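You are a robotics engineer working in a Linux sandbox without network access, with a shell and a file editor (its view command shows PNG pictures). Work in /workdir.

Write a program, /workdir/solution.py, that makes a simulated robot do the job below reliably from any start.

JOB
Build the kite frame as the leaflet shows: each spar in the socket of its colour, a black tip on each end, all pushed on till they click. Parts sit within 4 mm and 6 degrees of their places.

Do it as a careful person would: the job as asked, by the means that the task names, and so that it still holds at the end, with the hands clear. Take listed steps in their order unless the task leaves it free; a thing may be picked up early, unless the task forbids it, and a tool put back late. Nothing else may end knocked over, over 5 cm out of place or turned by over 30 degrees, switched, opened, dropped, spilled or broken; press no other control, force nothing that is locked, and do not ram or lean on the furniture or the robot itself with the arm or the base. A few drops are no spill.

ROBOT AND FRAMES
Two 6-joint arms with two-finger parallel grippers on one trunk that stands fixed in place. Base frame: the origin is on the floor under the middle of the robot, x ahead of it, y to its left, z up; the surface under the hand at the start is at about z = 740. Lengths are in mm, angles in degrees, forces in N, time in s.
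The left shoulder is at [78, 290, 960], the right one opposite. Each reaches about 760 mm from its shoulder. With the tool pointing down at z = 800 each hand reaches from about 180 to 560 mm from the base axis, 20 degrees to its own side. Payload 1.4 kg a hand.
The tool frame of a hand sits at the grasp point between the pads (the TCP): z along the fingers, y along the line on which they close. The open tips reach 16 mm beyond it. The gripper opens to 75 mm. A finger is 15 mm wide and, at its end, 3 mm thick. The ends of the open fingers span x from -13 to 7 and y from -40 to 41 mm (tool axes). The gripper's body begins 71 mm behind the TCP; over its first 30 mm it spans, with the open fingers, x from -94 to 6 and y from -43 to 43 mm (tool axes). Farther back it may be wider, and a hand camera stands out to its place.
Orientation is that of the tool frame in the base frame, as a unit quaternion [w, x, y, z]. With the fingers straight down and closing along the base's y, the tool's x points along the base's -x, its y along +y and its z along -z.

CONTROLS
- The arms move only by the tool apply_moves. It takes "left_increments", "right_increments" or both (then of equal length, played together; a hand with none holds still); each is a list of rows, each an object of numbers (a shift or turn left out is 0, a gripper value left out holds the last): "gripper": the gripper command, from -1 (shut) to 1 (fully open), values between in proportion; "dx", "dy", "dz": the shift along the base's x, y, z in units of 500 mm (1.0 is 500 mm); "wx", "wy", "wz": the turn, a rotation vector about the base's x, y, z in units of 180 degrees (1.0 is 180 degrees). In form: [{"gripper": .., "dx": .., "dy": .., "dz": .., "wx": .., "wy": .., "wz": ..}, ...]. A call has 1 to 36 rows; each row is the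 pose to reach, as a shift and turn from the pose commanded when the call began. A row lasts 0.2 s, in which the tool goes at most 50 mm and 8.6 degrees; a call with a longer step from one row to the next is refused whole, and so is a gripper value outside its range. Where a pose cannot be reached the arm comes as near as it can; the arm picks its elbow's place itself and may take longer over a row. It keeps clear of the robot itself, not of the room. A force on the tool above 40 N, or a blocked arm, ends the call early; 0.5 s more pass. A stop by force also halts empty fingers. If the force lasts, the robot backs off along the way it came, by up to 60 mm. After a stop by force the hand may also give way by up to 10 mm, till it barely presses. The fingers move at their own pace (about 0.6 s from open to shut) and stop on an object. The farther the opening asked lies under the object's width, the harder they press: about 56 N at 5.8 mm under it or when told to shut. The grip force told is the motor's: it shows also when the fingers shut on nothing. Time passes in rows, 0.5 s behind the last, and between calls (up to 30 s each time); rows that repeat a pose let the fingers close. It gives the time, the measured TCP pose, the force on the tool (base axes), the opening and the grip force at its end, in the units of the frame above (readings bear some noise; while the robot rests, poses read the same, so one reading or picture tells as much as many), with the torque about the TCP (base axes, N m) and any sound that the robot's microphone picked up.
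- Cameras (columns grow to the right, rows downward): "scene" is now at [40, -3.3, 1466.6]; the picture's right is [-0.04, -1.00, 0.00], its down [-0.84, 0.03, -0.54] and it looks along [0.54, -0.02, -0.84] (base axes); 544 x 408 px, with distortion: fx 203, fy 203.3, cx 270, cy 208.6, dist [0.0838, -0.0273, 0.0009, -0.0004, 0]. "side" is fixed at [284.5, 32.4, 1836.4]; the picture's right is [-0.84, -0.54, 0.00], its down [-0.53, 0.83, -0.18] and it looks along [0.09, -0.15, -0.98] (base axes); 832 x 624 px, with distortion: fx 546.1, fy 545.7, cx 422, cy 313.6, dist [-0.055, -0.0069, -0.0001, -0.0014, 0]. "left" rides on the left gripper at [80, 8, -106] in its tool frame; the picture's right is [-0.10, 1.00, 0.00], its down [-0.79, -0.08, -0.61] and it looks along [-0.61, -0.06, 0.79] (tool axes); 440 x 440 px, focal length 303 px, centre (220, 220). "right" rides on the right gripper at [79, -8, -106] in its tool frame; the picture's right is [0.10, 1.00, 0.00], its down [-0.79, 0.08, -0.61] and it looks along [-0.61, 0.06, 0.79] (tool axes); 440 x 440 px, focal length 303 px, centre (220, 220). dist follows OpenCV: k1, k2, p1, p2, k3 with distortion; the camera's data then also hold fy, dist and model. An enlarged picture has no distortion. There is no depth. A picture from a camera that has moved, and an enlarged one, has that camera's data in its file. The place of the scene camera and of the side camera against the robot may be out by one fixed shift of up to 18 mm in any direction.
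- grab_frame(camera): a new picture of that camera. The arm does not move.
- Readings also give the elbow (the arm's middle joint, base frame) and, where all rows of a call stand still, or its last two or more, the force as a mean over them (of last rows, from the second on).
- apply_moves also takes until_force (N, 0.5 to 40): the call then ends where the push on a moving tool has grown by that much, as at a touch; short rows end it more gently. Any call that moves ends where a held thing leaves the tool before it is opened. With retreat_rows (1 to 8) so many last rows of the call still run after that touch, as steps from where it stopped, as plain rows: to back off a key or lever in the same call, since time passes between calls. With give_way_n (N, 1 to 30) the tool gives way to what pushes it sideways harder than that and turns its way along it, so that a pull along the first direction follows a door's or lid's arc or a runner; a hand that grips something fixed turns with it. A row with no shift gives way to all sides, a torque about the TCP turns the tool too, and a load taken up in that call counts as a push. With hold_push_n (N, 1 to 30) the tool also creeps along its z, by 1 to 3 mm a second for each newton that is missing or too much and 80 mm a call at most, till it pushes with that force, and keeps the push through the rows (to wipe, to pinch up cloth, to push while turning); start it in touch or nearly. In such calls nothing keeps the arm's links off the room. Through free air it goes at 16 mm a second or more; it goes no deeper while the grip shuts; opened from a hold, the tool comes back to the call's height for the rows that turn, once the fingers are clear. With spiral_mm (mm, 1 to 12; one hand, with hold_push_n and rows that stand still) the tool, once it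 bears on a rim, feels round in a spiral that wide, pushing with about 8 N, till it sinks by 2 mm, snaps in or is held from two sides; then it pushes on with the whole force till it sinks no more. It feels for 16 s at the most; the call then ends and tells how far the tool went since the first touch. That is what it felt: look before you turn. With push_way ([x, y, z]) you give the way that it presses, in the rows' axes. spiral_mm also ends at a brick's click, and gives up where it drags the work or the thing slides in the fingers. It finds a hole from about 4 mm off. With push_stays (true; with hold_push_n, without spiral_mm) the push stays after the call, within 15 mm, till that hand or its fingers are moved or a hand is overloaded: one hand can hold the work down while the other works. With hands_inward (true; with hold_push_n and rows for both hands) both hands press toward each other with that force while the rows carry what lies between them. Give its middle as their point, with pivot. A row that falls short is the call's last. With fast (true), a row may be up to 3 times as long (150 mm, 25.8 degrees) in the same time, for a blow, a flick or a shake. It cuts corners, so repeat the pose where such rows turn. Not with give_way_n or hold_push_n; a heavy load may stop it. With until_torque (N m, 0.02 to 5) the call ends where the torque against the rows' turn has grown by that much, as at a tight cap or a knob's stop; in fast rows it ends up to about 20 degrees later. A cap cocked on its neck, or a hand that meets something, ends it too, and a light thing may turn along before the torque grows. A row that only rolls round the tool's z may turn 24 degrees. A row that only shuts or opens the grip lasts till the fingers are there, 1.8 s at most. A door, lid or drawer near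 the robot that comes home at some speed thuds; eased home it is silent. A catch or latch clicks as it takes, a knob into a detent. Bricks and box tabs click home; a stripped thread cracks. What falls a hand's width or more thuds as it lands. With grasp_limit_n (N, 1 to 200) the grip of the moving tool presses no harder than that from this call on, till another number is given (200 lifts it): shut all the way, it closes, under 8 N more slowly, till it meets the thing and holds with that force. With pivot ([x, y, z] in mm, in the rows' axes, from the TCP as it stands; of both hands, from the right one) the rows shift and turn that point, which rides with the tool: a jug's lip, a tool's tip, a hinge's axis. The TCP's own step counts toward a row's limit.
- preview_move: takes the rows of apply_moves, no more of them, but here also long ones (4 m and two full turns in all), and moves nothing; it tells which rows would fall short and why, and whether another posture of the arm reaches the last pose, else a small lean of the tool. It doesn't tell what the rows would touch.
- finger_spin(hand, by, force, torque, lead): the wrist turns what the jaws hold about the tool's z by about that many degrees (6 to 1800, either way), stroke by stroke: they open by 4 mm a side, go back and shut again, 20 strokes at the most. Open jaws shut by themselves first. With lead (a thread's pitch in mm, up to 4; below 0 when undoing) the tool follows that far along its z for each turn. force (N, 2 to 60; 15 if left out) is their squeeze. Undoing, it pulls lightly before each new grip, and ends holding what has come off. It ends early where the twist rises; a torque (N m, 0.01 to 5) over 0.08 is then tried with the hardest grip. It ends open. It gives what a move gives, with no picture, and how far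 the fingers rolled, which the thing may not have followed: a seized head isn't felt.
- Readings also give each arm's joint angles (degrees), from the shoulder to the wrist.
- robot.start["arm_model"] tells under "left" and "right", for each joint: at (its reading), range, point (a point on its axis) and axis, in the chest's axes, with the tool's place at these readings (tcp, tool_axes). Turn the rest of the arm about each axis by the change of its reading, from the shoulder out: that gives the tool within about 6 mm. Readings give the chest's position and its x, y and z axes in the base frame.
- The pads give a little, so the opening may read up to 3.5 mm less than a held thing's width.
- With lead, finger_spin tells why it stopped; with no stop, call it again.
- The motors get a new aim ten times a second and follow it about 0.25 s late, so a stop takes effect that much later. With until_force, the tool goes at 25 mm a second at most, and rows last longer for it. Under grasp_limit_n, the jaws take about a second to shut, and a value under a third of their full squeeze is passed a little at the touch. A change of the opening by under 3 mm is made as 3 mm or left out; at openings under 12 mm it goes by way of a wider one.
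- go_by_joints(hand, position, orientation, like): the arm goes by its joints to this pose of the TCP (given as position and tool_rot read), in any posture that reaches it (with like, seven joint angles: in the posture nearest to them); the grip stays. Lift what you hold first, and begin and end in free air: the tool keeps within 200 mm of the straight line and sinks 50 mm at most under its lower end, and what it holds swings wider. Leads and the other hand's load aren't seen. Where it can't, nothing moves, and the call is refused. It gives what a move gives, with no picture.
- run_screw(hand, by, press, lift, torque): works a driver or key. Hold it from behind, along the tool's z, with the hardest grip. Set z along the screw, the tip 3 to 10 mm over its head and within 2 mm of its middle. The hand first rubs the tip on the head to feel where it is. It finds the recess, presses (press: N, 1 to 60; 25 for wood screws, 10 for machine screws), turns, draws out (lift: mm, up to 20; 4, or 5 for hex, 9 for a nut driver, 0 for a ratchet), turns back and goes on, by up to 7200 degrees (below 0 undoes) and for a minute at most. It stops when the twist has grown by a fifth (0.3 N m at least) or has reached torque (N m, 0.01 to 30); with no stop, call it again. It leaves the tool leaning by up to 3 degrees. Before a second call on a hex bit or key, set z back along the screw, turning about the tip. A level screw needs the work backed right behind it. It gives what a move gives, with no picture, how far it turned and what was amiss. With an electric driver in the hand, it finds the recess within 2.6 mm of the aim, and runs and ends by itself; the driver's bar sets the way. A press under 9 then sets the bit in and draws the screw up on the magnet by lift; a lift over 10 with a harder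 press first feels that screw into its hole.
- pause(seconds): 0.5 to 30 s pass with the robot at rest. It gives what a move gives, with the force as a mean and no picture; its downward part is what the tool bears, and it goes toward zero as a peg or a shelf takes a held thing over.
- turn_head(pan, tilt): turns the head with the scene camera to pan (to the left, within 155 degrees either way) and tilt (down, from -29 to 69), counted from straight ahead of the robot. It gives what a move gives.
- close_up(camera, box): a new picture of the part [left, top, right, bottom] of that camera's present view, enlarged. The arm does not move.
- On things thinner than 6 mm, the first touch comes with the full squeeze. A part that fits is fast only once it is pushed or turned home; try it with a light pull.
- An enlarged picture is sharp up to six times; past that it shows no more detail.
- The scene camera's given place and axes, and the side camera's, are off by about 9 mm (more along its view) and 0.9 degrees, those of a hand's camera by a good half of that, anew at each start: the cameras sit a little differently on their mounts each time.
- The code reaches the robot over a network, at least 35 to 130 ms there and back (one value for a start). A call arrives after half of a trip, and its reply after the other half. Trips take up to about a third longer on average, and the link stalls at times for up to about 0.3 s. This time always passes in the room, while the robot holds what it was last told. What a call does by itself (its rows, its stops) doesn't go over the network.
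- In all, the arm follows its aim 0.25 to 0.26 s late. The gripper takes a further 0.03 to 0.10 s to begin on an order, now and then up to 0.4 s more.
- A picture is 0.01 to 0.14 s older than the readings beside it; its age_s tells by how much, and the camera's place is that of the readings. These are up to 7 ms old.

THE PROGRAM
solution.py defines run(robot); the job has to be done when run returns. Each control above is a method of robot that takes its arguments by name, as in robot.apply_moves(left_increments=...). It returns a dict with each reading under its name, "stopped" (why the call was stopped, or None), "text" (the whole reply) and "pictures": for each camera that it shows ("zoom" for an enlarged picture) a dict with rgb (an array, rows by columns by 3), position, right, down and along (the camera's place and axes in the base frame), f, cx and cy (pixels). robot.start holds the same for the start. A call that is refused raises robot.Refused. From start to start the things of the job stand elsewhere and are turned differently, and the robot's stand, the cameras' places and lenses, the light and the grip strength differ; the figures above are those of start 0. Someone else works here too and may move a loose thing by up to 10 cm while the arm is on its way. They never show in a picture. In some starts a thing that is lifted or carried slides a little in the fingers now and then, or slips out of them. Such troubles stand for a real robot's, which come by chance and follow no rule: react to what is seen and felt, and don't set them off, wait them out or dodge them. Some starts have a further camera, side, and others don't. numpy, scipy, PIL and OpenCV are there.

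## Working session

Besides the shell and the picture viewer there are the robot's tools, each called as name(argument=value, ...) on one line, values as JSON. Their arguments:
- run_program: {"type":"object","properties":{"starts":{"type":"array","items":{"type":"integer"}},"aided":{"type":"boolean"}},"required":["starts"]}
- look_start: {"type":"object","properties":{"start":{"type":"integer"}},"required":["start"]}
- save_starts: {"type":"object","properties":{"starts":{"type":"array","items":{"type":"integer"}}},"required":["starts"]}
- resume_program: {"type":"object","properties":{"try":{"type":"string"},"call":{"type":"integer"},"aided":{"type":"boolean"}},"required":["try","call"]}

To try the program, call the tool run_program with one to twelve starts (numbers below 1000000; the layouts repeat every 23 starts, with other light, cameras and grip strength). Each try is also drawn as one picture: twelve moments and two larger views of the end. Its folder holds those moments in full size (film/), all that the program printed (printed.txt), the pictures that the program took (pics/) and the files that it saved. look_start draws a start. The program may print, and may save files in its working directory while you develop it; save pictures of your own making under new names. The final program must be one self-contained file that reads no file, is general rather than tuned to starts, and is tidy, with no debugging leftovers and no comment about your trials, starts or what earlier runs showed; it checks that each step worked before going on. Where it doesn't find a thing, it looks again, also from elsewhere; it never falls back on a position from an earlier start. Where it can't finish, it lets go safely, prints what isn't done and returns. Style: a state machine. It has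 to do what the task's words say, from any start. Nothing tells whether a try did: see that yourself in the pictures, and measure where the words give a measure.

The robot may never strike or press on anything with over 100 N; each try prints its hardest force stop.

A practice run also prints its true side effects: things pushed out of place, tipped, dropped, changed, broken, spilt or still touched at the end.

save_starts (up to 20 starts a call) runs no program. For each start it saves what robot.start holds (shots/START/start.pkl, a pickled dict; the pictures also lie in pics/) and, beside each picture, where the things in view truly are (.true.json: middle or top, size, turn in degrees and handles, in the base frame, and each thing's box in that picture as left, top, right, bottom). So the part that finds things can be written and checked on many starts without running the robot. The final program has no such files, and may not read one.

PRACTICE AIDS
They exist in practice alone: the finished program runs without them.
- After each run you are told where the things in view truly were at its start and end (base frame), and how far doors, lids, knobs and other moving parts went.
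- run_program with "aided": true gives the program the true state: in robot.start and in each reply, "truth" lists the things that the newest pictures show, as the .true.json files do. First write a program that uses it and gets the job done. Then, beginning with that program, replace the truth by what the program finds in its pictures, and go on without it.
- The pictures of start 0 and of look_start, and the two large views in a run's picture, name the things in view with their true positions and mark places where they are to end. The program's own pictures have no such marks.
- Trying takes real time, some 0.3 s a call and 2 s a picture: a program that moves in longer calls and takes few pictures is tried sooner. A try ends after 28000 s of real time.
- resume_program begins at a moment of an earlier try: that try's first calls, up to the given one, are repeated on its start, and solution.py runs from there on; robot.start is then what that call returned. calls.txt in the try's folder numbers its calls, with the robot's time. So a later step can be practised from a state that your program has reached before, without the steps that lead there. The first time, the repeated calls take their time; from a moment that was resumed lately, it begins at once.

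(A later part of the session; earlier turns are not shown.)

```bash
cd /workdir/dev; wc -l *.py | tail -40; cat build.sh; cat l_fit.py
```

```text
    21 t36.py
    25 t37.py
    18 t38.py
    25 t39.py
    18 t4.py
     5 t40.py
    16 t41.py
     2 t42.py
    27 t43.py
    13 t44.py
    11 t45.py
    17 t46.py
    15 t47.py
    13 t48.py
    13 t49.py
    23 t5.py
    14 t50.py
    24 t51.py
     8 t52.py
    17 t53.py
    26 t54.py
     8 t55.py
    13 t56.py
     9 t57.py
    11 t58.py
     9 t59.py
    26 t6.py
    23 t60.py
    10 t61.py
    12 t62.py
    16 t63.py
    11 t64.py
    83 t7.py
    21 t8.py
    13 t9.py
    67 vlib.py
    62 x_exp.py
     1 x_p.py
    85 z_debug.py
  3461 total
#!/bin/bash
# usage: build.sh [final | extra.py]
cd /workdir/dev
cat a_kin.py b_body.py c_parts.py d_shapes.py e_vision.py f_calib.py f_find.py g_motion.py h_plans.py k_job.py l_fit.py > ../solution.py
if [ "$1" != final ]; then cat z_debug.py $1 >> ../solution.py; fi
python3 -m py_compile ../solution.py && wc -l ../solution.py

    # ................................................................. fitting a part
    def gauge(self, hand, view=None, spread=8):
        """Sees how the load sits in the fingers; tells whether that is still near its working grasp."""
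        part, T, first = hand.load, hand.T @ hand.load_pose, view is None
        sort, meant = SORTS[part.sort], inverse(WORKING[part.sort].T)
        view = view or self.rig.look(hand, np.array([[*place(T, sort.middle), sort.radius + spread]]))
        fit = track(view, SHAPES[part.name], T, spread, spread, [hand.fingers()])
        if fit.support < SURE:
            return False
        seen = inverse(hand.T) @ fit.T
        if part.sort == 'tip':  # the grasp tells its distance and its tilt better than a picture
            known = blend(meant, seen, 0.4) if first else hand.load_pose
            seen = levelled(seen, known, place(inverse(hand.T), view.T[:3, 3]))
        hand.load_pose = seen
        return np.linalg.norm(seen[:3, 3] - meant[:3, 3]) < 10 and angle_between(seen[:3, 0], meant[:3, 0]) < 15

    def seat_pose(self):
        return self.holder.T @ self.seat

    def gap(self):
        """The part's origin as seen from its seat: along the axis and across it."""
        return place(inverse(self.seat_pose()), (self.fitter.T @ self.fitter.load_pose)[:3, 3])

    def eye(self):
        """The way from the seat's axis to the fitting hand's camera, in the seat's frame."""
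        return unit(place(inverse(self.seat_pose()) @ self.fitter.T, self.fitter.mount[:3, 3]) * (0, 1, 1))

    def lined_up(self, along, aside=(0, 0, 0)):
        """The tool pose that has the part on the seat's axis, that far in front of the seat."""
        seat, part = self.seat_pose(), self.fitter.T @ self.fitter.load_pose
        aligned = pose(swing(part[:3, 0], seat[:3, 0]) @ part[:3, :3], place(seat, along * EX + aside))
        return aligned @ inverse(self.fitter.load_pose)

    def sight(self, spread, tilt, apart=True):
        """Measures the seat, and the part too while they are apart, in one picture of the fitting hand."""
        hand, step, seat = self.fitter, self.steps[0], self.seat_pose()
        sort = SORTS[step[0]]
        view = self.rig.look(hand, np.array([[*place(hand.T @ hand.load_pose, sort.middle / 2), sort.radius * 0.7],
                                             [*place(seat, -20 * EX), 24 + spread]]))
        if apart and not self.gauge(hand, view, 4):
            raise Trouble('the part has shifted in the fingers')
        frame = seat @ inverse(seat_in_frame(*step))
        others = [hand.fingers(), (SHAPES[hand.load.name], hand.T @ hand.load_pose),
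                  (finger_shape(self.holder.width), frame @ inverse(self.holder.load_pose))]
        name, expected = ('cross', frame) if step[0] == 'spar' else ('end', seat)
        fit = track(view, SHAPES[name], expected, spread, tilt, others)
        if fit.support < SURE * (1 if step[0] == 'spar' else 0.8):  # one side of a spar is often lost in glare
            raise Trouble('the seat is not seen')
        found = fit.T @ inverse(expected) @ seat if step[0] == 'spar' else between_sides(view, fit.T, others)
        self.seat = inverse(self.holder.T) @ found

    def present(self):
        """Holds the frame out, and brings the part to where its camera sees the seat."""
        rig, holder, fitter, step = self.rig, self.holder, self.fitter, self.steps[0]
        for hand in (fitter, holder):
            if not self.gauge(hand):
                hand.working = False
                raise Trouble(f'the {hand.load.name} does not sit right in the fingers')
        frame, part = posture(*step)
        held = frame @ inverse(holder.load_pose)
        if holder.body().margins(holder.arm.joints(held), fitter.body().at(fitter.q))[6:8].min() < 25:
            self.park(fitter)
        rig.travel(holder, held, settle=True)
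        part = holder.T @ inverse(held) @ part @ shift(-PLUG_LENGTH if step[0] == 'spar' else 8)
        rig.travel(fitter, part @ inverse(fitter.load_pose) @ BACK, settle=True)
        self.seat = holder.load_pose @ seat_in_frame(*step)
        self.sight(40 if step[0] == 'spar' else 50, 14)
        rig.slide(fitter, self.lined_up(20) @ BACK, self.lined_up(20), stride=14)
        rig.close_in(fitter, self.lined_up(14), self.lined_up(2))
        print('      closed', self.gap())
        return self.align

    def align(self):
        """Steers the part onto the seat's axis. After a miss it aims nearer or farther, which a picture tells least."""
        for attempt in range(8):
            self.sight(8 if attempt else 22, 4)
            aside = self.eye() * (0, 2.5, -2.5, 5, -5)[self.misses % 5]
            gap, part = self.gap() - aside, self.fitter.T @ self.fitter.load_pose
            if (attempt and gap[0] < 10 and np.hypot(*gap[1:]) < 0.9 + 0.15 * attempt
                    and angle_between(part[:3, 0], self.seat_pose()[:3, 0]) < 2 + 0.3 * attempt):
                return self.insert
            self.rig.close_in(self.fitter, self.lined_up(7, aside), self.lined_up(-5, aside))
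            print('      closed', self.gap() - aside)
        raise Trouble('the part does not settle in line')

    def creep(self, distance, stride, shaking=True):
        """Moves the part along the seat's axis in steps, shaking after each so that nothing sticks."""
        hand, count = self.fitter, int(np.ceil(abs(distance) / stride))
        start, way = hand.arm.tool(hand.aim), self.seat_pose()[:3, 0]
        shake = (0, *SEATING[hand.load.sort].shake * shaking)
        aims = [hand.arm.joints(shift(*(way * distance * (i + 1) / count)) @ start, nearest=True) for i in range(count)]
        self.rig.play({hand: [aim + size * DEAD_BAND for aim in aims for size in shake]}, strict=False)

    def insert(self):
        """Slides the part in without force; it has to stop at the seat's depth, and to be seen on its axis."""
        depth = SEATING[self.fitter.load.sort].depth
        self.creep(-self.gap()[0] - 11, 3, shaking=False)
        print('crossed', self.gap())
        self.creep(-12, 6)
        print('in', self.gap())
        if -depth - 5 < self.gap()[0] < -depth / 2:
            self.sight(14, 4, apart=False)
            print('seen', self.gap())
            if np.hypot(*self.gap()[1:]) < 4.5:
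                return self.press
        self.misses += 1
        if self.misses % 5 == 0:
            raise Trouble('the part does not find its seat')
        self.creep(34, 17)
        return self.align

    def straightening(self, tilt):
        """The change of the fitting arm's joints that turns the seated part to lean by `tilt` toward its camera."""
        hand, seat = self.fitter, self.seat_pose()
        part = hand.T @ hand.load_pose
        R = swing(part[:3, 0], seat[:3, :3] @ unit(EX + np.radians(tilt) * self.eye()))
        pivot = place(part, SEATING[hand.load.sort].depth / 2 * EX)
        return hand.arm.joints(pose(R, pivot - R @ pivot) @ hand.T, nearest=True) - hand.q

    def press(self):
        """Both hands push toward each other, each time harder and at another angle, until all that was loose has clicked."""
        holder, fitter, step, before = self.holder, self.fitter, self.steps[0], self.gap()
        for force, tilt in zip(SEATING[step[0]].forces, (0, -3, 3)):
            seat, part = holder.T @ holder.load_pose @ seat_in_frame(*step), fitter.T @ fitter.load_pose
            lean = seat[:3, 2] * SEATING[step[0]].rise / np.linalg.norm(seat_in_frame(*step)[:3, 3])
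            rest = {holder: holder.aim, fitter: fitter.aim + self.straightening(tilt)}
            push = {holder: holder.push(seat[:3, 0] - lean, seat[:3, 3]), fitter: fitter.push(lean - part[:3, 0], part[:3, 3])}
            for level in (force, 0):
                self.rig.play({hand: np.linspace(hand.aim, rest[hand] + level * push[hand], 3 + force // 3)[1:] for hand in rest},
                              strict=False)
                a = (inverse(self.seat_pose()) @ fitter.T @ fitter.load_pose)[:3, 0]; print('   level', level, self.gap(), np.degrees([a @ self.eye(), a @ np.cross(EX, self.eye())]), 'snap' * (sum(self.rig.heard) - len(self.fitted)))
            print('press', force, self.gap(), 'snap' * (sum(self.rig.heard) - len(self.fitted)))
            if sum(self.rig.heard) > len(self.fitted):
                return self.release
            if np.hypot(*(self.gap() - before)[1:]) > 5:  # the frame gives way to the side
                break
        if sum(self.rig.heard) > self.clicks:  # what is still loose has popped out earlier, on another spar
            return self.release
        self.rig.play({hand: [hand.q + hand.lead] for hand in (holder, fitter)}, strict=False)
        if sum(self.rig.heard) < self.clicks:  # the spar has popped from its socket, and a pull would draw it out
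            self.troubles += 1
            return self.press
        raise Trouble('the part has not clicked')

    def release(self):
        hand = self.fitter
        self.fitted.append(self.steps[0])
        self.troubles, self.misses, self.seat = 0, 0, None
        opening, hand.load = WORKING[hand.load.sort].opening, None
        self.rig.grip(hand, opening)
        self.rig.slide(hand, hand.T @ BACK, stride=12)
        self.park(hand)
        return self.choose

    # ....................................................... troubles, and the end
    def recover(self):
        """Notes what has slipped out, and takes the hands away from the frame and the table."""
        rig, fitter = self.rig, self.fitter
        hands = (fitter, self.holder)
        for hand in hands:
            if hand.load and hand.width < 2:
                part, hand.load = hand.load, None
                part.T, part.known, part.laid = hand.T @ hand.load_pose, False, False
                part.T[2, 3] += LYING_Z - part.spot[2]
                self.loose.append(part)
            elif hand.load:
                rig.grip(hand, 0)
        if self.seat is not None:
            for _ in range(3):
                if fitter.load and self.holder.load and self.gap()[0] < 6 and np.hypot(*self.gap()[1:]) < 25:
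                    self.creep(max(20, 14 - self.gap()[0]), 10)
                    print('back', self.gap())
            self.seat = None
            rig.slide(fitter, fitter.T @ BACK, stride=12, slack=40)
            self.park(fitter)
        for hand in hands:
            if hand.body().margins(hand.q, hand.body().at(hand.q))[0] < -5:
                rig.slide(hand, *way_out(hand.body(), hand.T), slack=40)
        return self.survey if self.missing() else self.calibrate if self.uncalibrated else self.choose

    def give_up(self):
        """Lays down what the hands hold, as well as can be done."""
        for step in (self.recover, *[self.lay] * 2):
            self.hand, self.user = self.fitter if self.fitter.load else self.holder, None
            try:
                if self.hand.load or step == self.recover:
                    step()
            except (Trouble, self.rig.robot.Refused) as trouble:
                print(f'while letting go: {trouble}')

    def finish(self):
        for hand in self.rig.hands.values():
            try:
                self.park(hand)
            except (Trouble, self.rig.robot.Refused) as trouble:
                print(f'the {hand.name} hand is not parked: {trouble}')
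        undone = [f'{colour} spar' if sort == 'spar' else f'tip of the {colour} spar' for sort, colour in self.steps]
        undone += ['a joint that has popped out or not been heard to click'] * (sum(self.rig.heard) < len(self.fitted))
        print('Not done: ' + ', '.join(undone) if undone else 'The kite frame is built.')


def run(robot):
    Job(robot).run()
```

```bash
cd /workdir/dev; diff bak/l_fit_033.py l_fit.py; cat g_motion.py
```

```text
24a25,28
>     def eye(self):
>         """The way from the seat's axis to the fitting hand's camera, in the seat's frame."""
>         return unit(place(inverse(self.seat_pose()) @ self.fitter.T, self.fitter.mount[:3, 3]) * (0, 1, 1))
> 
44c48
<         if fit.support < SURE:
---
>         if fit.support < SURE * (1 if step[0] == 'spar' else 0.8):  # one side of a spar is often lost in glare
74,75c78
<             eye = place(inverse(self.seat_pose()) @ self.fitter.T, self.fitter.mount[:3, 3])
<             aside = unit(eye * (0, 1, 1)) * (0, 2.5, -2.5, 5, -5)[self.misses % 5]
---
>             aside = self.eye() * (0, 2.5, -2.5, 5, -5)[self.misses % 5]
109a113,120
>     def straightening(self, tilt):
>         """The change of the fitting arm's joints that turns the seated part to lean by `tilt` toward its camera."""
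>         hand, seat = self.fitter, self.seat_pose()
>         part = hand.T @ hand.load_pose
>         R = swing(part[:3, 0], seat[:3, :3] @ unit(EX + np.radians(tilt) * self.eye()))
>         pivot = place(part, SEATING[hand.load.sort].depth / 2 * EX)
>         return hand.arm.joints(pose(R, pivot - R @ pivot) @ hand.T, nearest=True) - hand.q
> 
111c122
<         """Both hands push toward each other, harder each time, until all that was loose has clicked."""
---
>         """Both hands push toward each other, each time harder and at another angle, until all that was loose has clicked."""
113c124
<         for force in SEATING[step[0]].forces:
---
>         for force, tilt in zip(SEATING[step[0]].forces, (0, -3, 3)):
116,120c127,132
<             rise, rest = np.linspace(0, 1, 3 + force // 3), {hand: hand.aim for hand in (holder, fitter)}
<             ramp = force * np.concatenate([rise[1:-1], rise[::-1]])[:, None]
<             if not self.rig.play({holder: holder.aim + ramp * holder.push(seat[:3, 0] - lean, seat[:3, 3]),
<                                   fitter: fitter.aim + ramp * fitter.push(lean - part[:3, 0], part[:3, 3])}, strict=False):
<                 self.rig.play({hand: np.linspace(hand.aim, rest[hand], len(rise))[1:] for hand in rest}, strict=False)
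---
>             rest = {holder: holder.aim, fitter: fitter.aim + self.straightening(tilt)}
>             push = {holder: holder.push(seat[:3, 0] - lean, seat[:3, 3]), fitter: fitter.push(lean - part[:3, 0], part[:3, 3])}
>             for level in (force, 0):
>                 self.rig.play({hand: np.linspace(hand.aim, rest[hand] + level * push[hand], 3 + force // 3)[1:] for hand in rest},
>                               strict=False)
>                 a = (inverse(self.seat_pose()) @ fitter.T @ fitter.load_pose)[:3, 0]; print('   level', level, self.gap(), np.degrees([a @ self.eye(), a @ np.cross(EX, self.eye())]), 'snap' * (sum(self.rig.heard) - len(self.fitted)))
125a138,139
>         if sum(self.rig.heard) > self.clicks:  # what is still loose has popped out earlier, on another spar
>             return self.release
127c141
<         if self.rig.heard[-1:] == [-1]:  # the spar has popped from its socket, and a pull would draw it out
---
>         if sum(self.rig.heard) < self.clicks:  # the spar has popped from its socket, and a pull would draw it out


# ------------------------------------------------------------ planning moves
LEVERS = np.array([450.0, 450.0, 400.0, 250.0, 220.0, 150.0])  # mm of travel per radian of each joint
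FRONT_X, NEAREST_WALL = 700.0, 480.0
PLATE_X, PLATE_Z = 158.0, 865.0  # the front and the top of the plate that carries the arms
POSTS = np.array([[60.0, 300, 70], [60, -300, 70], [0, 0, 55]])  # x, y and radius of the robot's columns


class Hand:
    """One arm: what it reads, what it was last told, and what it carries."""

    def __init__(self, name, start):
        joints = np.array(start['arm_model'][name]['point'])
        self.name, self.arm = name, Arm(np.add(start['chest position'], [*joints[0, :2], joints[1, 2]]))
        self.read(start)
        self.mount = inverse(self.T) @ View(start['pictures'][name], TABLE_TINT).T
        self.camera_error, self.wall = np.zeros(3), NEAREST_WALL
        self.aim, self.lead, self.opening = self.q, np.zeros(6), self.width
        self.load, self.load_pose, self.working = None, None, False  # working: the load is held fit for fitting

    def read(self, reply):
        w, x, y, z = reply[self.name + '_tool_rot']
        self.T = pose(Rotation.from_quat([x, y, z, w]).as_matrix(), reply[self.name + '_position'])
        self.q = self.arm.joints(self.T, nearest=True)
        self.width = reply[self.name + '_gripper_width']

    def increments(self, rows):
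        """Rows of joint angles as the robot takes them: shifts and turns from the pose last told."""
        told, units = self.arm.tool(self.aim), np.repeat([500, np.pi], 3)
        return [dict(zip(('dx', 'dy', 'dz', 'wx', 'wy', 'wz'), (difference(T, told) / units).tolist()),
                     gripper=min(self.opening / 37.5 - 1, 1.0)) for T in self.arm.tool(np.array(rows))]

    def body(self):
        load = None if self.load is None else carry(self.load_pose, self.load.balls())
        return Body(self, max(self.width, self.opening), load)

    def fingers(self):
        return finger_shape(self.width), self.T

    def push(self, force, point):
        """How far the joints' aims must lead for the tool to push with that force at that point."""
        twist = np.cross(point - self.T[:3, 3], force)
        return self.arm.jacobian(self.q).T @ np.concatenate([force, twist]) / STIFFNESS


class Body:
    """An arm with its hand and load, covered by balls that allow for the error of the readings."""

    def __init__(self, hand, opening, load=None):
        self.arm, self.side, self.wall = hand.arm, SIDE[hand.name], hand.wall
        self.balls = hand_balls(opening, self.side)
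        self.far = len(self.balls) - 1  # the camera and the load can meet the hand's own arm
        if load is not None:
            self.balls = np.vstack([self.balls, load])
        self.balls[:, 3] += 0.07 * np.linalg.norm(self.balls[:, :3], axis=1)

    def at(self, q):
        """The balls of hand and load, those of the links, and the line that the robot itself keeps clear."""
        _, elbow, wrist, hand, T = self.arm.chain(q)
        line = np.stack([elbow, (elbow + wrist) / 2, (elbow + 3 * wrist) / 4, wrist, hand], -2)
        return carry(T, self.balls), link_balls(self.arm, q), np.concatenate([line, 0 * line[..., :1]], -1)

    def margins(self, q, other):
        """What is left to the clutter, the leaflet, the walls, the robot and the joints' limits; `other` is from at()."""
        room, q = joint_room(q), np.nan_to_num(q)
        own, links, line = self.at(q)
        x, y, z, r = np.moveaxis(np.concatenate([own, links[..., :10, :]], -2), -1, 0)
        posts = np.linalg.norm(own[..., None, :2] - POSTS[:, :2], axis=-1) - POSTS[:, 2] - own[..., 3:]
        return np.stack([(z - r).min(-1) - CLUTTER_Z, FRONT_X - (x + r).max(-1),
                         (np.where(y * self.side > 0, self.wall, NEAREST_WALL) - np.abs(y) - r).min(-1),
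                         np.minimum(x - r + 120, np.maximum(x - r - PLATE_X, z - r - PLATE_Z)).min(-1), posts.min((-1, -2)),
                         ball_gap(own[..., self.far:, :], links[..., 5:, :]),
                         ball_gap(np.concatenate([own, links], -2), np.concatenate(other[:2], -2)) - 8,
                         ball_gap(line, other[2]) - 170, 4 * (room - 3)], -1)


def plan_path(body, start, goal, other, random):
    """Joint waypoints from start to goal that keep their margins, or None; grows a tree from each end."""
    least = np.minimum(body.margins(np.array([start, goal]), other).min(0), 0) - 2

    def length(a, b):
        return np.linalg.norm((a - b) * LEVERS, axis=-1)

    def advance(a, b):
        """How far the straight way from a to b is clear, from 0 to 1."""
        parts = np.linspace(0, 1, int(length(a, b) / 14) + 2)
        clear = (body.margins(a + parts[:, None] * (b - a), other) >= least).all(1)
        return 1.0 if clear.all() else parts[max(clear.argmin() - 2, 0)]

    def grow(tree, target):
        nearest = int(length(np.array([q for q, _ in tree]), target).argmin())
        part = advance(tree[nearest][0], target)
        if part > 0:
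            tree.append((tree[nearest][0] + part * (target - tree[nearest][0]), nearest))
        return part

    def branch(tree):
        nodes, index = [], len(tree) - 1
        while index is not None:
            q, index = tree[index]
            nodes.append(q)
        return nodes

    if advance(start, goal) == 1:
        return [goal]
    trees = [[(start, None)], [(goal, None)]]
    for attempt in range(700):
        first, second = trees[attempt % 2], trees[1 - attempt % 2]
        target = start + random.random() * (goal - start) + random.normal(size=6) * min(60 + attempt, 300) / LEVERS
        if grow(first, target) > 0 and grow(second, first[-1][0]) == 1:
            break
    else:
        return None
    path = branch(trees[0])[::-1] + branch(trees[1])[1:]
    for _ in range(25):
        i, j = sorted(random.integers(len(path) - 1, size=2))
        a, b = (path[k] + random.random() * (path[k + 1] - path[k]) for k in (i, j))
        if i < j and advance(a, b) == 1:
            path[i + 1:j + 1] = [a, b]
    return path[1:]


def joint_rows(arm, start, waypoints, stride):
    """Waypoints with so many points between them that no row goes farther than `stride` mm or 8 degrees."""
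    rows = []
    for a, b in zip([start] + list(waypoints), waypoints):
        poses = arm.tool(np.linspace(a, b, 9))
        distance, angle = np.max([pose_gap(A, B) for A, B in zip(poses, poses[1:])], axis=0) * 8
        rows += list(np.linspace(a, b, int(max(distance / stride, angle / 8)) + 2)[1:])
    return rows


# ------------------------------------------------------------ driving the robot
DEAD_BAND = np.radians([0.25, 0.8, -1.0, 0.5, 0.4, 0.5])
WOBBLE = (3, -2.6, 2.2, -1.9, 1.6, -1.3, 1, -0.7, 0.4, 0)  # a dying shake that works the friction out of the joints
SHIVER = (2, -1.7, 1.4, -1.1, 0.8, -0.5, 0)
TREMOR = (1.3, -1.3, 1, -0.7, 0)  # gentle enough for the end of a long spar
EASE = (0.35, 0.6, 0.8, 0.93, 1, 1)
FIRM_GRIP, LOOSE_GRIP = 200, 4


class Trouble(Exception):
    """A step has not worked."""


class Rig:
    """The robot: moves in joint space, and pictures as views."""

    def __init__(self, robot):
        self.robot, self.random = robot, np.random.default_rng(1)
        self.heard = []  # 1 for each joint that has clicked home, -1 for each that has popped out
        self.hands = {name: Hand(name, robot.start) for name in SIDE}
        self.tints = {name: table_tint(picture['rgb']) for name, picture in robot.start['pictures'].items()}
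        self.fixed = {name: View(picture, self.tints[name]) for name, picture in robot.start['pictures'].items()
                      if name not in SIDE}

    def other(self, hand):
        return self.hands[OTHER[hand.name]]

    def play(self, paths, strict=True, **options):
        """Plays rows of joint angles for one or both hands; tells whether all of them were reached."""
        whole, count = True, max(len(rows) for rows in paths.values())
        for first in range(0, count, 36):
            chunks = {hand: rows[first:first + 36] for hand, rows in paths.items()}
            reply = self.robot.apply_moves(**{hand.name + '_increments': hand.increments(rows) for hand, rows in chunks.items()},
                                           **options)
            for sounds in re.findall(r'heard: .*', reply['text']):
                self.heard += [-1 if sound == 'pop' else 1 for sound in re.findall(r'snap|click|pop', sounds)]
            for hand in self.hands.values():
                hand.read(reply)
            short = [int(row) for rows in re.findall(r'as the arm can: row ([\d, ]+)', reply['text']) for row in rows.split(',')]
            for hand, rows in chunks.items():
                hand.aim = rows[min(short) - 1] if short and len(paths) > 1 else rows[-1]  # two hands stop at a short row
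                if reply['stopped'] or (len(paths) == 1 and len(rows) in short):
                    hand.aim, hand.lead = hand.q, np.zeros(6)
            whole &= not (reply['stopped'] or short)
            if strict and not whole:
                raise Trouble(f"a move was cut short: {reply['stopped'] or 'out of reach'}")
            if any(hand.load and hand.width < 2 for hand in self.hands.values()):
                raise Trouble('a part has slipped from the fingers')
            if reply['stopped']:
                break
        return whole

    def follow(self, hand, waypoints, stride, shake, learn):
        """Goes through joint waypoints and shakes in at the last; `learn` is how much of the miss to make up for."""
        rows = joint_rows(hand.arm, hand.aim, [q + hand.lead for q in waypoints], stride)
        rows += joint_rows(hand.arm, rows[-1], [rows[-1] + size * DEAD_BAND for size in shake], 48)
        self.play({hand: [within_limits(row, 0.3) for row in rows]})
        hand.lead = hand.lead + learn * (waypoints[-1] - hand.q)

    def slide(self, hand, *poses, stride=20, shake=(), learn=0.0, slack=4.0):
        """Moves the tool in straight lines through the poses, which it may miss by `slack` mm for want of reach."""
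        waypoints = []
        for A, B in zip((hand.arm.tool(hand.aim - hand.lead),) + poses, poses):
            count = int(max(np.divide(pose_gap(A, B), (stride, 6)))) + 1
            for T in (blend(A, B, (i + 1) / count) for i in range(count)):
                waypoints.append(within_limits(hand.arm.joints(T, nearest=True), 1))
                if pose_gap(hand.arm.tool(waypoints[-1]), T)[0] > slack:
                    raise Trouble('a pose is out of reach')
        self.follow(hand, waypoints, 1.2 * stride, shake, learn)

    def close_in(self, hand, T, beyond):
        """Comes to a pose from behind, so that each joint's friction is taken up for going on toward `beyond`."""
        goal = hand.arm.joints(T, nearest=True)
        onward = hand.arm.joints(beyond, nearest=True) - goal
        slack = np.sign(onward) * np.abs(DEAD_BAND)
        back, end = goal + hand.lead - 2 * slack - 0.7 * onward, goal + hand.lead + slack
        rows = joint_rows(hand.arm, hand.aim, [back, back], 25) + [back + part * (end - back) for part in EASE]
        self.play({hand: rows})
        hand.lead = hand.lead + 0.85 * (goal - hand.q)

    def travel(self, hand, T, settle=False):
        """Takes the tool through free air to a pose."""
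        goal, body, other = within_limits(hand.arm.joints(T, nearest=True), 4), hand.body(), self.other(hand)
        other, path = other.body().at(other.q), None
        if body.margins(goal, other)[2:].min() > -18:
            path = plan_path(body, hand.aim - hand.lead, goal, other, self.random)
        if path is None:
            raise Trouble('there is no clear way')
        self.follow(hand, path, 40, WOBBLE if settle else (), 0.8 * settle)

    def grip(self, hand, opening, force=FIRM_GRIP):
        hand.opening = opening
        self.play({hand: [hand.aim] * 2}, grasp_limit_n=force)

    def covers(self, margin):
        """Balls over both arms and their loads."""
        balls = np.vstack([balls for hand in self.hands.values() for balls in hand.body().at(hand.q)[:2]])
        return balls + [0, 0, 0, margin]

    def close_up(self, camera, box):
        picture = self.robot.close_up(camera=camera, box=[int(edge) for edge in box])['pictures']['zoom']
        hand = self.hands.get(camera)
        return View(picture, self.tints[camera], hand.T[:3, :3] @ hand.camera_error if hand else (0, 0, 0))

    def look(self, hand, balls=None):
        """A picture of a hand's camera, enlarged as far as it still shows the balls."""
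        if balls is None:
            picture = self.robot.grab_frame(camera=hand.name)['pictures'][hand.name]
            return View(picture, self.tints[hand.name], hand.T[:3, :3] @ hand.camera_error)
        whole = View(self.robot.start['pictures'][hand.name], TABLE_TINT)
        points = place(inverse(hand.T @ shift(*hand.camera_error) @ hand.mount), balls[:, :3])
        pixels, reach = whole.project(points), whole.f * balls[:, 3:] / np.maximum(points[:, 2:], 30)
        low, high = (pixels - reach).min(0).clip(0, whole.size), (pixels + reach).max(0).clip(0, whole.size)
        side = int(np.clip((high - low).max(), 100, whole.size.min()))
        corner = np.round((low + high - side) / 2).clip(0, whole.size - side)
        return self.close_up(hand.name, [*corner, *(corner + side)])
```

```bash
cd /workdir/dev; cat k_job.py; sed -n 105,135p bak/l_fit_033.py; grep -n "SEATING" -A4 h_plans.py | head -30
```

```text
# ----------------------------------------------------------- the state machine
class Job:
    """Each state is a method that does one step, checks it and gives the next state.

    The left hand holds the frame by its fin and the right hand fits the parts. A part that cannot be taken
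    in its working grasp where it lies is first laid on the bare table, turned to suit that grasp.
    """
    PATIENCE = 14  # troubles that one step of the leaflet may have

    def __init__(self, robot):
        self.rig, self.table = Rig(robot), TableMap()
        self.holder, self.fitter = self.rig.hands['left'], self.rig.hands['right']
        self.loose, self.fitted, self.troubles, self.scans = [], [], 0, 0
        self.uncalibrated = list(self.rig.hands.values())
        self.part = self.user = self.hand = self.grasp = None  # what is fetched, for which hand, by which, and how
        self.seat, self.misses = None, 0  # the seat's pose in the holding hand, and how often the part has missed it
        self.clicks = 0  # how many joints were fast when the last part was picked up

    def run(self):
        state = self.survey
        while state and self.troubles < self.PATIENCE:
            try:
                state = state()
            except (Trouble, self.rig.robot.Refused) as trouble:
                print(f'{state.__name__}: {trouble}')
                state, self.troubles = self.recover, self.troubles + 1
        if state:
            self.give_up()
        self.finish()

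    # .......................................................... what is left to do
    @property
    def steps(self):
        return [step for step in LEAFLET if step not in self.fitted]

    def wanted(self):
        """How many parts of each name are still to be taken from the table."""
        names = collections.Counter(['cross'] + [colour if sort == 'spar' else sort for sort, colour in self.steps])
        return names - collections.Counter(hand.load.name for hand in self.rig.hands.values() if hand.load)

    def missing(self):
        return self.wanted() - collections.Counter(part.name for part in self.loose)

    def nearest(self, name, hand):
        """The loose part of that name that the hand gets most easily."""
        return min((part for part in self.loose if part.name == name), default=None,
                   key=lambda part: self.reach(hand, part) - 500 * part.laid)

    @staticmethod
    def reach(hand, part):
        return np.linalg.norm((part.spot - hand.arm.base)[:2])

    def choose(self):
        for hand in (self.fitter, self.holder):
            if hand.load and not (hand.working and self.holder.load):
                self.hand, self.user = hand, self.holder if hand.load.sort == 'cross' else self.fitter
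                return self.lay
        if not self.steps:
            return self.put_down if self.holder.load else None
        if self.holder.load and self.fitter.load:
            return self.present
        sort, colour = self.steps[0]
        self.part, self.user = self.nearest(colour if sort == 'spar' else sort, self.fitter), self.fitter
        if not self.holder.load:
            frame = self.nearest('cross', self.holder)
            beyond = [part for part in self.loose if part.name != 'cross' and part.name in self.wanted() and not part.laid
                      and (part.awkward or self.reach(self.fitter, part) > max(self.reach(self.holder, part), 520))]
            self.part, self.user = (beyond[0], self.fitter) if beyond and frame and frame.known else (frame, self.holder)
        if self.part is None:
            raise Trouble('a part is missing')
        return self.plan if self.part.known else self.inspect

    # ............................................................. finding the parts
    def park(self, hand):
        distance, angle = pose_gap(hand.T, parking(hand))
        if distance > 30 or angle > 8:
            self.rig.travel(hand, parking(hand))

    def parked(self, hand, with_frame=False):
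        """The balls of an arm as it waits, with its present load or with the whole frame."""
        if with_frame:
            body = Body(hand, 7, carry(inverse(WORKING['cross'].T), frame_balls(LEAFLET)))
            return body.at(hand.arm.joints(FRAME_PARK @ WORKING['cross'].T))
        return hand.body().at(hand.arm.joints(parking(hand)))

    def covers(self, margin):
        """Balls over all that hides the table or is known not to be a new find."""
        known = [carry(part.T, part.balls()) + [0, 0, 0, 14] for part in self.loose if part.known and part.fitted]
        return np.vstack([self.rig.covers(margin)] + known)

    def note(self, views):
        """Adds the missing parts that the views of one camera show to the list of loose parts."""
        before, missing = list(self.loose), self.missing()
        for view in views:
            for name, spot in sightings(view, self.covers(0)):
                apart = [np.linalg.norm(part.spot - spot) - (38 if part in before or name != 'tip' else 12)
                         for part in self.loose if part.name == name]
                if name in missing and min(apart, default=1) > 0 and (name != 'tip' or recognise(view, name, spot, 10)):
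                    self.loose.append(Part(name, spot, self.fitted if name == 'cross' else []))

    def survey(self):
        """Searches the table through the fixed cameras, in enlarged tiles."""
        for hand in self.rig.hands.values():
            self.park(hand)
        self.loose = [part for part in self.loose if part.known]
        for camera, whole in self.rig.fixed.items():
            pixels = whole.project(place(inverse(whole.T), self.table.points[8:-8, 12:-12]))
            pixels = pixels[whole.inside(pixels)]
            size = min(whole.size[0], 0.5 * whole.size[0] * whole.f / np.linalg.norm(whole.T[:3, 3] - (450, 0, TABLE_Z)) * 1.6)
            size = np.round(whole.size * size / whole.size[0])
            low, high = pixels.min(0), np.maximum(pixels.max(0) - size, pixels.min(0))
            counts = np.ceil((high - low) / (0.8 * size)).astype(int) + 1
            views = []
            for corner in itertools.product(*map(np.linspace, low, high, counts)):
                corner = np.minimum(np.round(corner), whole.size - size)
                if ((pixels > corner + 0.1 * size) & (pixels < corner + 0.9 * size)).all(1).any():
                    views.append(self.rig.close_up(camera, [*corner, *(corner + size)]))
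                    self.table.update(camera, views[-1], self.rig.covers(30))
            self.note(views)
            if not self.missing():
                break
        return self.calibrate if self.uncalibrated else self.scan

    def calibrate(self):
        """Finds each hand camera's true place from the fingertips, seen against the bare table."""
        hand, distances = self.uncalibrated[0], self.distances()
        reach = np.linalg.norm(self.table.points - hand.arm.base, axis=-1)
        score = distances - 0.3 * np.abs(reach - 470) + self.rig.random.normal(size=reach.shape) * 10 * self.troubles
        spot = self.table.points.reshape(-1, 3)[score.argmax()]
        for distance in (130, 230, 180):  # each puts the hand's shadow elsewhere
            T = viewpoint(hand, spot, distance, self.parked(self.rig.other(hand)), 25 - 0.7 * distance)
            error = None if T is None else camera_error(self.visit(hand, T), hand.T, hand.width)
            if error is not None:
                hand.camera_error = error
                self.park(self.uncalibrated.pop(0))
                return self.calibrate if self.uncalibrated else self.scan
        raise Trouble('the fingertips are not seen clearly')

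    def scan(self):
        """Looks for what the fixed cameras have missed with the hands' cameras, patch by patch."""
        patches = [np.array([x, y, LYING_Z]) for x, ys in ((400, (400, 140, -140, -400)), (600, (-400, -140, 140, 400))) for y in ys]
        for _ in patches:
            if not self.missing():
                break
            spot, self.scans = patches[self.scans % len(patches)], self.scans + 1
            hand, T = self.spectator(spot, 210, self.holder if spot[1] > 0 else self.fitter)
            if hand:
                self.note([self.visit(hand, T)])
        if self.missing() and self.holder.load:
            return self.put_down
        return self.choose

    def spectator(self, spot, distance, preferred):
        """An empty hand that can look at a spot, and its pose for that."""
        for hand in (preferred, self.rig.other(preferred)):
            T = None if hand.load else viewpoint(hand, spot, distance, self.parked(self.rig.other(hand)))
            if T is not None:
                return hand, T
        return None, None

    def visit(self, hand, T):
        self.park(self.rig.other(hand))
        hand.opening = 75
        self.rig.travel(hand, T)
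        return self.rig.look(hand)

    def inspect(self):
        """Goes near a part to see exactly where and how it lies."""
        part = self.part
        for hand in self.rig.hands.values():  # things lie well clear of the walls
            hand.wall = np.clip(SIDE[hand.name] * part.spot[1] + 130, hand.wall, NEAREST_WALL + 120)
        nearer = min(self.rig.hands.values(), key=lambda hand: self.reach(hand, part) - 120 * (hand is self.user))
        hand, T = self.spectator(part.spot, 130, nearer)
        if hand is None and self.holder.load:
            part.laid, part.awkward = False, True
            return self.put_down
        self.loose.remove(part)
        if hand is None:
            raise Trouble(f'the {part.name} cannot be looked at')
        others = [other.spot for other in self.loose if other.known and other.name == part.name]
        spots = [spot for name, spot in sightings(self.visit(hand, T), self.covers(0)) if name == part.name
                 and all(np.linalg.norm(spot - other) > 25 for other in others)]
        for spot in sorted(spots, key=lambda spot: np.linalg.norm(spot - part.spot))[:2] + [part.spot]:
            view = self.rig.look(hand, np.array([[*spot, SORTS[part.sort].radius + 30]]))
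            fit = recognise(view, part.name, spot, 28, [hand.fingers()])
            if fit:
                part.T, part.known, part.laid = upright(part.sort, fit.T), True, False
                self.loose = [part] + [other for other in self.loose if other.known or not part.explains(other)]
                return self.choose
        raise Trouble(f'the {part.name} is not where it was seen')

    # ...................................................... picking up and laying down
    def distances(self, without=None):
        balls = [carry(part.T, part.balls()) if part.known else np.array([[*part.spot, SORTS[part.sort].radius + 12]])
                 for part in self.loose if part is not without]
        return self.table.distances(np.vstack(balls + [np.zeros((0, 4))]))

    def lay_plan(self, hand, part, grasp, user):
        uses = [(hand, grasp, self.parked(self.rig.other(hand)))]
        if user:
            uses.append((user, WORKING[part.sort], self.parked(self.rig.other(user), user is self.fitter)))
        return plan_lay(self.table, self.distances(part), part, uses)

    def plan(self):
        """Chooses the hand and the grasp: the working grasp if it can be had, else one to move the part with."""
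        part, user = self.part, self.user
        if part.sort == 'cross' or (part.laid and self.holder.load):
            self.hand, self.grasp = user, WORKING[part.sort]
            if pick_spare(user, part, self.grasp, self.parked(self.rig.other(user))) > 4:
                return self.pick
        options, self.troubles = [], self.troubles + part.laid
        for hand in (hand for hand in self.rig.hands.values() if not hand.load):
            other = self.parked(self.rig.other(hand))
            for cost, grasp in fetching_grasps(part.name, (0, -5, 5)[part.fumbles % 3]):
                room = pick_spare(hand, part, grasp, other)
                if room > 4:
                    cost += 6 * (hand is not user) + 5 * min(part.fumbles, 3) * self.rig.random.normal()
                    options.append((cost - min(room, 22), hand, grasp))
        plans = []
        for cost, hand, grasp in sorted(options, key=lambda option: option[0]):
            plan = self.lay_plan(hand, part, laying(grasp.T, grasp.width), user)
            plans += [(cost - plan[0], hand, grasp)] if plan else []
            if len(plans) == 4:
                break
        if plans:
            _, self.hand, self.grasp = min(plans, key=lambda plan: plan[0])
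            return self.pick
        if self.holder.load:
            part.laid, part.awkward = False, True
            return self.put_down
        part.known = False
        raise Trouble(f'no hand can take the {part.name}')

    def locate(self, hand, part, spread):
        """Corrects the pose of a part that lies in front of the hand; gives how far off it was, or None."""
        before, sort = part.T, SORTS[part.sort]
        view = self.rig.look(hand, np.array([[*part.spot, sort.radius + spread]]))
        guesses = [before] + [before @ END_FOR_END] * (part.sort == 'tip')
        fit = max((track(view, SHAPES[part.name], guess, spread, 14, [hand.fingers()]) for guess in guesses),
                  key=lambda fit: fit.support)
        if fit.support < SURE:
            return None
        part.T = upright(part.sort, fit.T)
        if part.T[:3, 0] @ before[:3, 0] < 0 and self.grasp is not WORKING[part.sort]:
            self.grasp, before = self.grasp._replace(T=END_FOR_END @ self.grasp.T), before @ END_FOR_END
        return pose_gap(before, part.T)

    def pick(self):
        rig, hand, part, grasp = self.rig, self.hand, self.part, self.grasp
        self.park(rig.other(hand))
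        hand.opening, part.fumbles = grasp.opening, part.fumbles + 1
        far = approach(part.sort, part.T, grasp)[0]
        rig.travel(hand, far, settle=True)
        for spread in (32, 12, 10, 10):
            gap, grasp = self.locate(hand, part, spread), self.grasp
            if gap is None or gap[1] > 25:
                rig.slide(hand, far)
                part.known = gap is not None
                raise Trouble(f'the {part.name} does not lie as expected')
            if spread < 32 and gap[0] < 6:
                break
            rig.slide(hand, approach(part.sort, part.T, grasp)[1], shake=WOBBLE, learn=0.6)
        _, near, tool = approach(part.sort, part.T, grasp)
        free = grasp is not WORKING[part.sort]  # the fingers end in the air, where friction may leave them short
        rig.slide(hand, tool, stride=6, shake=SHIVER, learn=0.8 * free)
        if free and pose_gap(hand.T, tool)[0] > 2.5:
            rig.slide(hand, tool, shake=SHIVER)
        rig.grip(hand, 0)
        if abs(hand.width - grasp.width) > 2.2:
            width = hand.width
            rig.grip(hand, grasp.opening)
            rig.slide(hand, near, far)
            part.known = False
            raise Trouble(f'the fingers stopped at {width} mm on the {part.name}')
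        self.loose.remove(part)
        part.fumbles, self.clicks = 0, sum(rig.heard)
        hand.load, hand.load_pose, hand.working = part, inverse(grasp.T), not free
        lifted, up, back = way_out(hand.body(), tool)
        rig.slide(hand, lifted, stride=6)
        rig.slide(hand, up, back, slack=20)
        return self.choose

    def put_down(self):
        self.troubles += 1
        self.hand, self.user = self.holder, self.holder if self.steps else None
        return self.lay

    def lay(self):
        """Lays the hand's load on a bare spot where the hand that needs it next can take it."""
        rig, hand, part = self.rig, self.hand, self.hand.load
        self.park(rig.other(hand))
        for camera, whole in rig.fixed.items():
            self.table.update(camera, rig.close_up(camera, [0, 0, *whole.size]), rig.covers(30))
        grasp = laying(inverse(hand.load_pose), hand.width)
        plan = self.lay_plan(hand, part, grasp, self.user) or self.lay_plan(hand, part, grasp, None)
        if plan is None:
            raise Trouble(f'there is no room for the {part.name}')
        tool = plan[1] @ grasp.T
        lifted, up, _ = way_out(hand.body(), tool)
        rig.travel(hand, up, settle=True)
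        if part.fitted:  # held loosely, the frame settles on the table without bending its joints
            rig.slide(hand, shift(z=28) @ tool, stride=14)
            rig.grip(hand, 0, LOOSE_GRIP)
            rig.slide(hand, shift(z=-8) @ tool, stride=3)
        else:
            rig.slide(hand, lifted, stride=14)
            rig.slide(hand, shift(z=-5) @ tool, stride=4, shake=SHIVER)
        part.T, part.laid, hand.load = plan[1], True, None
        self.loose.append(part)
        rig.grip(hand, grasp.opening)
        rig.slide(hand, *way_back(tool), stride=14)
        return self.survey if self.missing() and part.sort == 'cross' else self.choose
        if self.misses % 5 == 0:
            raise Trouble('the part does not find its seat')
        self.creep(34, 17)
        return self.align

    def press(self):
        """Both hands push toward each other, harder each time, until all that was loose has clicked."""
        holder, fitter, step, before = self.holder, self.fitter, self.steps[0], self.gap()
        for force in SEATING[step[0]].forces:
            seat, part = holder.T @ holder.load_pose @ seat_in_frame(*step), fitter.T @ fitter.load_pose
            lean = seat[:3, 2] * SEATING[step[0]].rise / np.linalg.norm(seat_in_frame(*step)[:3, 3])
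            rise, rest = np.linspace(0, 1, 3 + force // 3), {hand: hand.aim for hand in (holder, fitter)}
            ramp = force * np.concatenate([rise[1:-1], rise[::-1]])[:, None]
            if not self.rig.play({holder: holder.aim + ramp * holder.push(seat[:3, 0] - lean, seat[:3, 3]),
                                  fitter: fitter.aim + ramp * fitter.push(lean - part[:3, 0], part[:3, 3])}, strict=False):
                self.rig.play({hand: np.linspace(hand.aim, rest[hand], len(rise))[1:] for hand in rest}, strict=False)
            print('press', force, self.gap(), 'snap' * (sum(self.rig.heard) - len(self.fitted)))
            if sum(self.rig.heard) > len(self.fitted):
                return self.release
            if np.hypot(*(self.gap() - before)[1:]) > 5:  # the frame gives way to the side
                break
        self.rig.play({hand: [hand.q + hand.lead] for hand in (holder, fitter)}, strict=False)
        if self.rig.heard[-1:] == [-1]:  # the spar has popped from its socket, and a pull would draw it out
            self.troubles += 1
            return self.press
        raise Trouble('the part has not clicked')

    def release(self):
        hand = self.fitter
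        self.fitted.append(self.steps[0])
        self.troubles, self.misses, self.seat = 0, 0, None
124:SEATING = {'spar': Seating(PLUG_LENGTH, (19, 23, 26), 0, SHIVER), 'tip': Seating(TIP_DEPTH, (23, 26, 29), 9, TREMOR)}
125-BACK = shift(z=-55)
126-FRAME_PARK = pose(turn(EZ, 35), (330, 305, 845))
127-
128-
```

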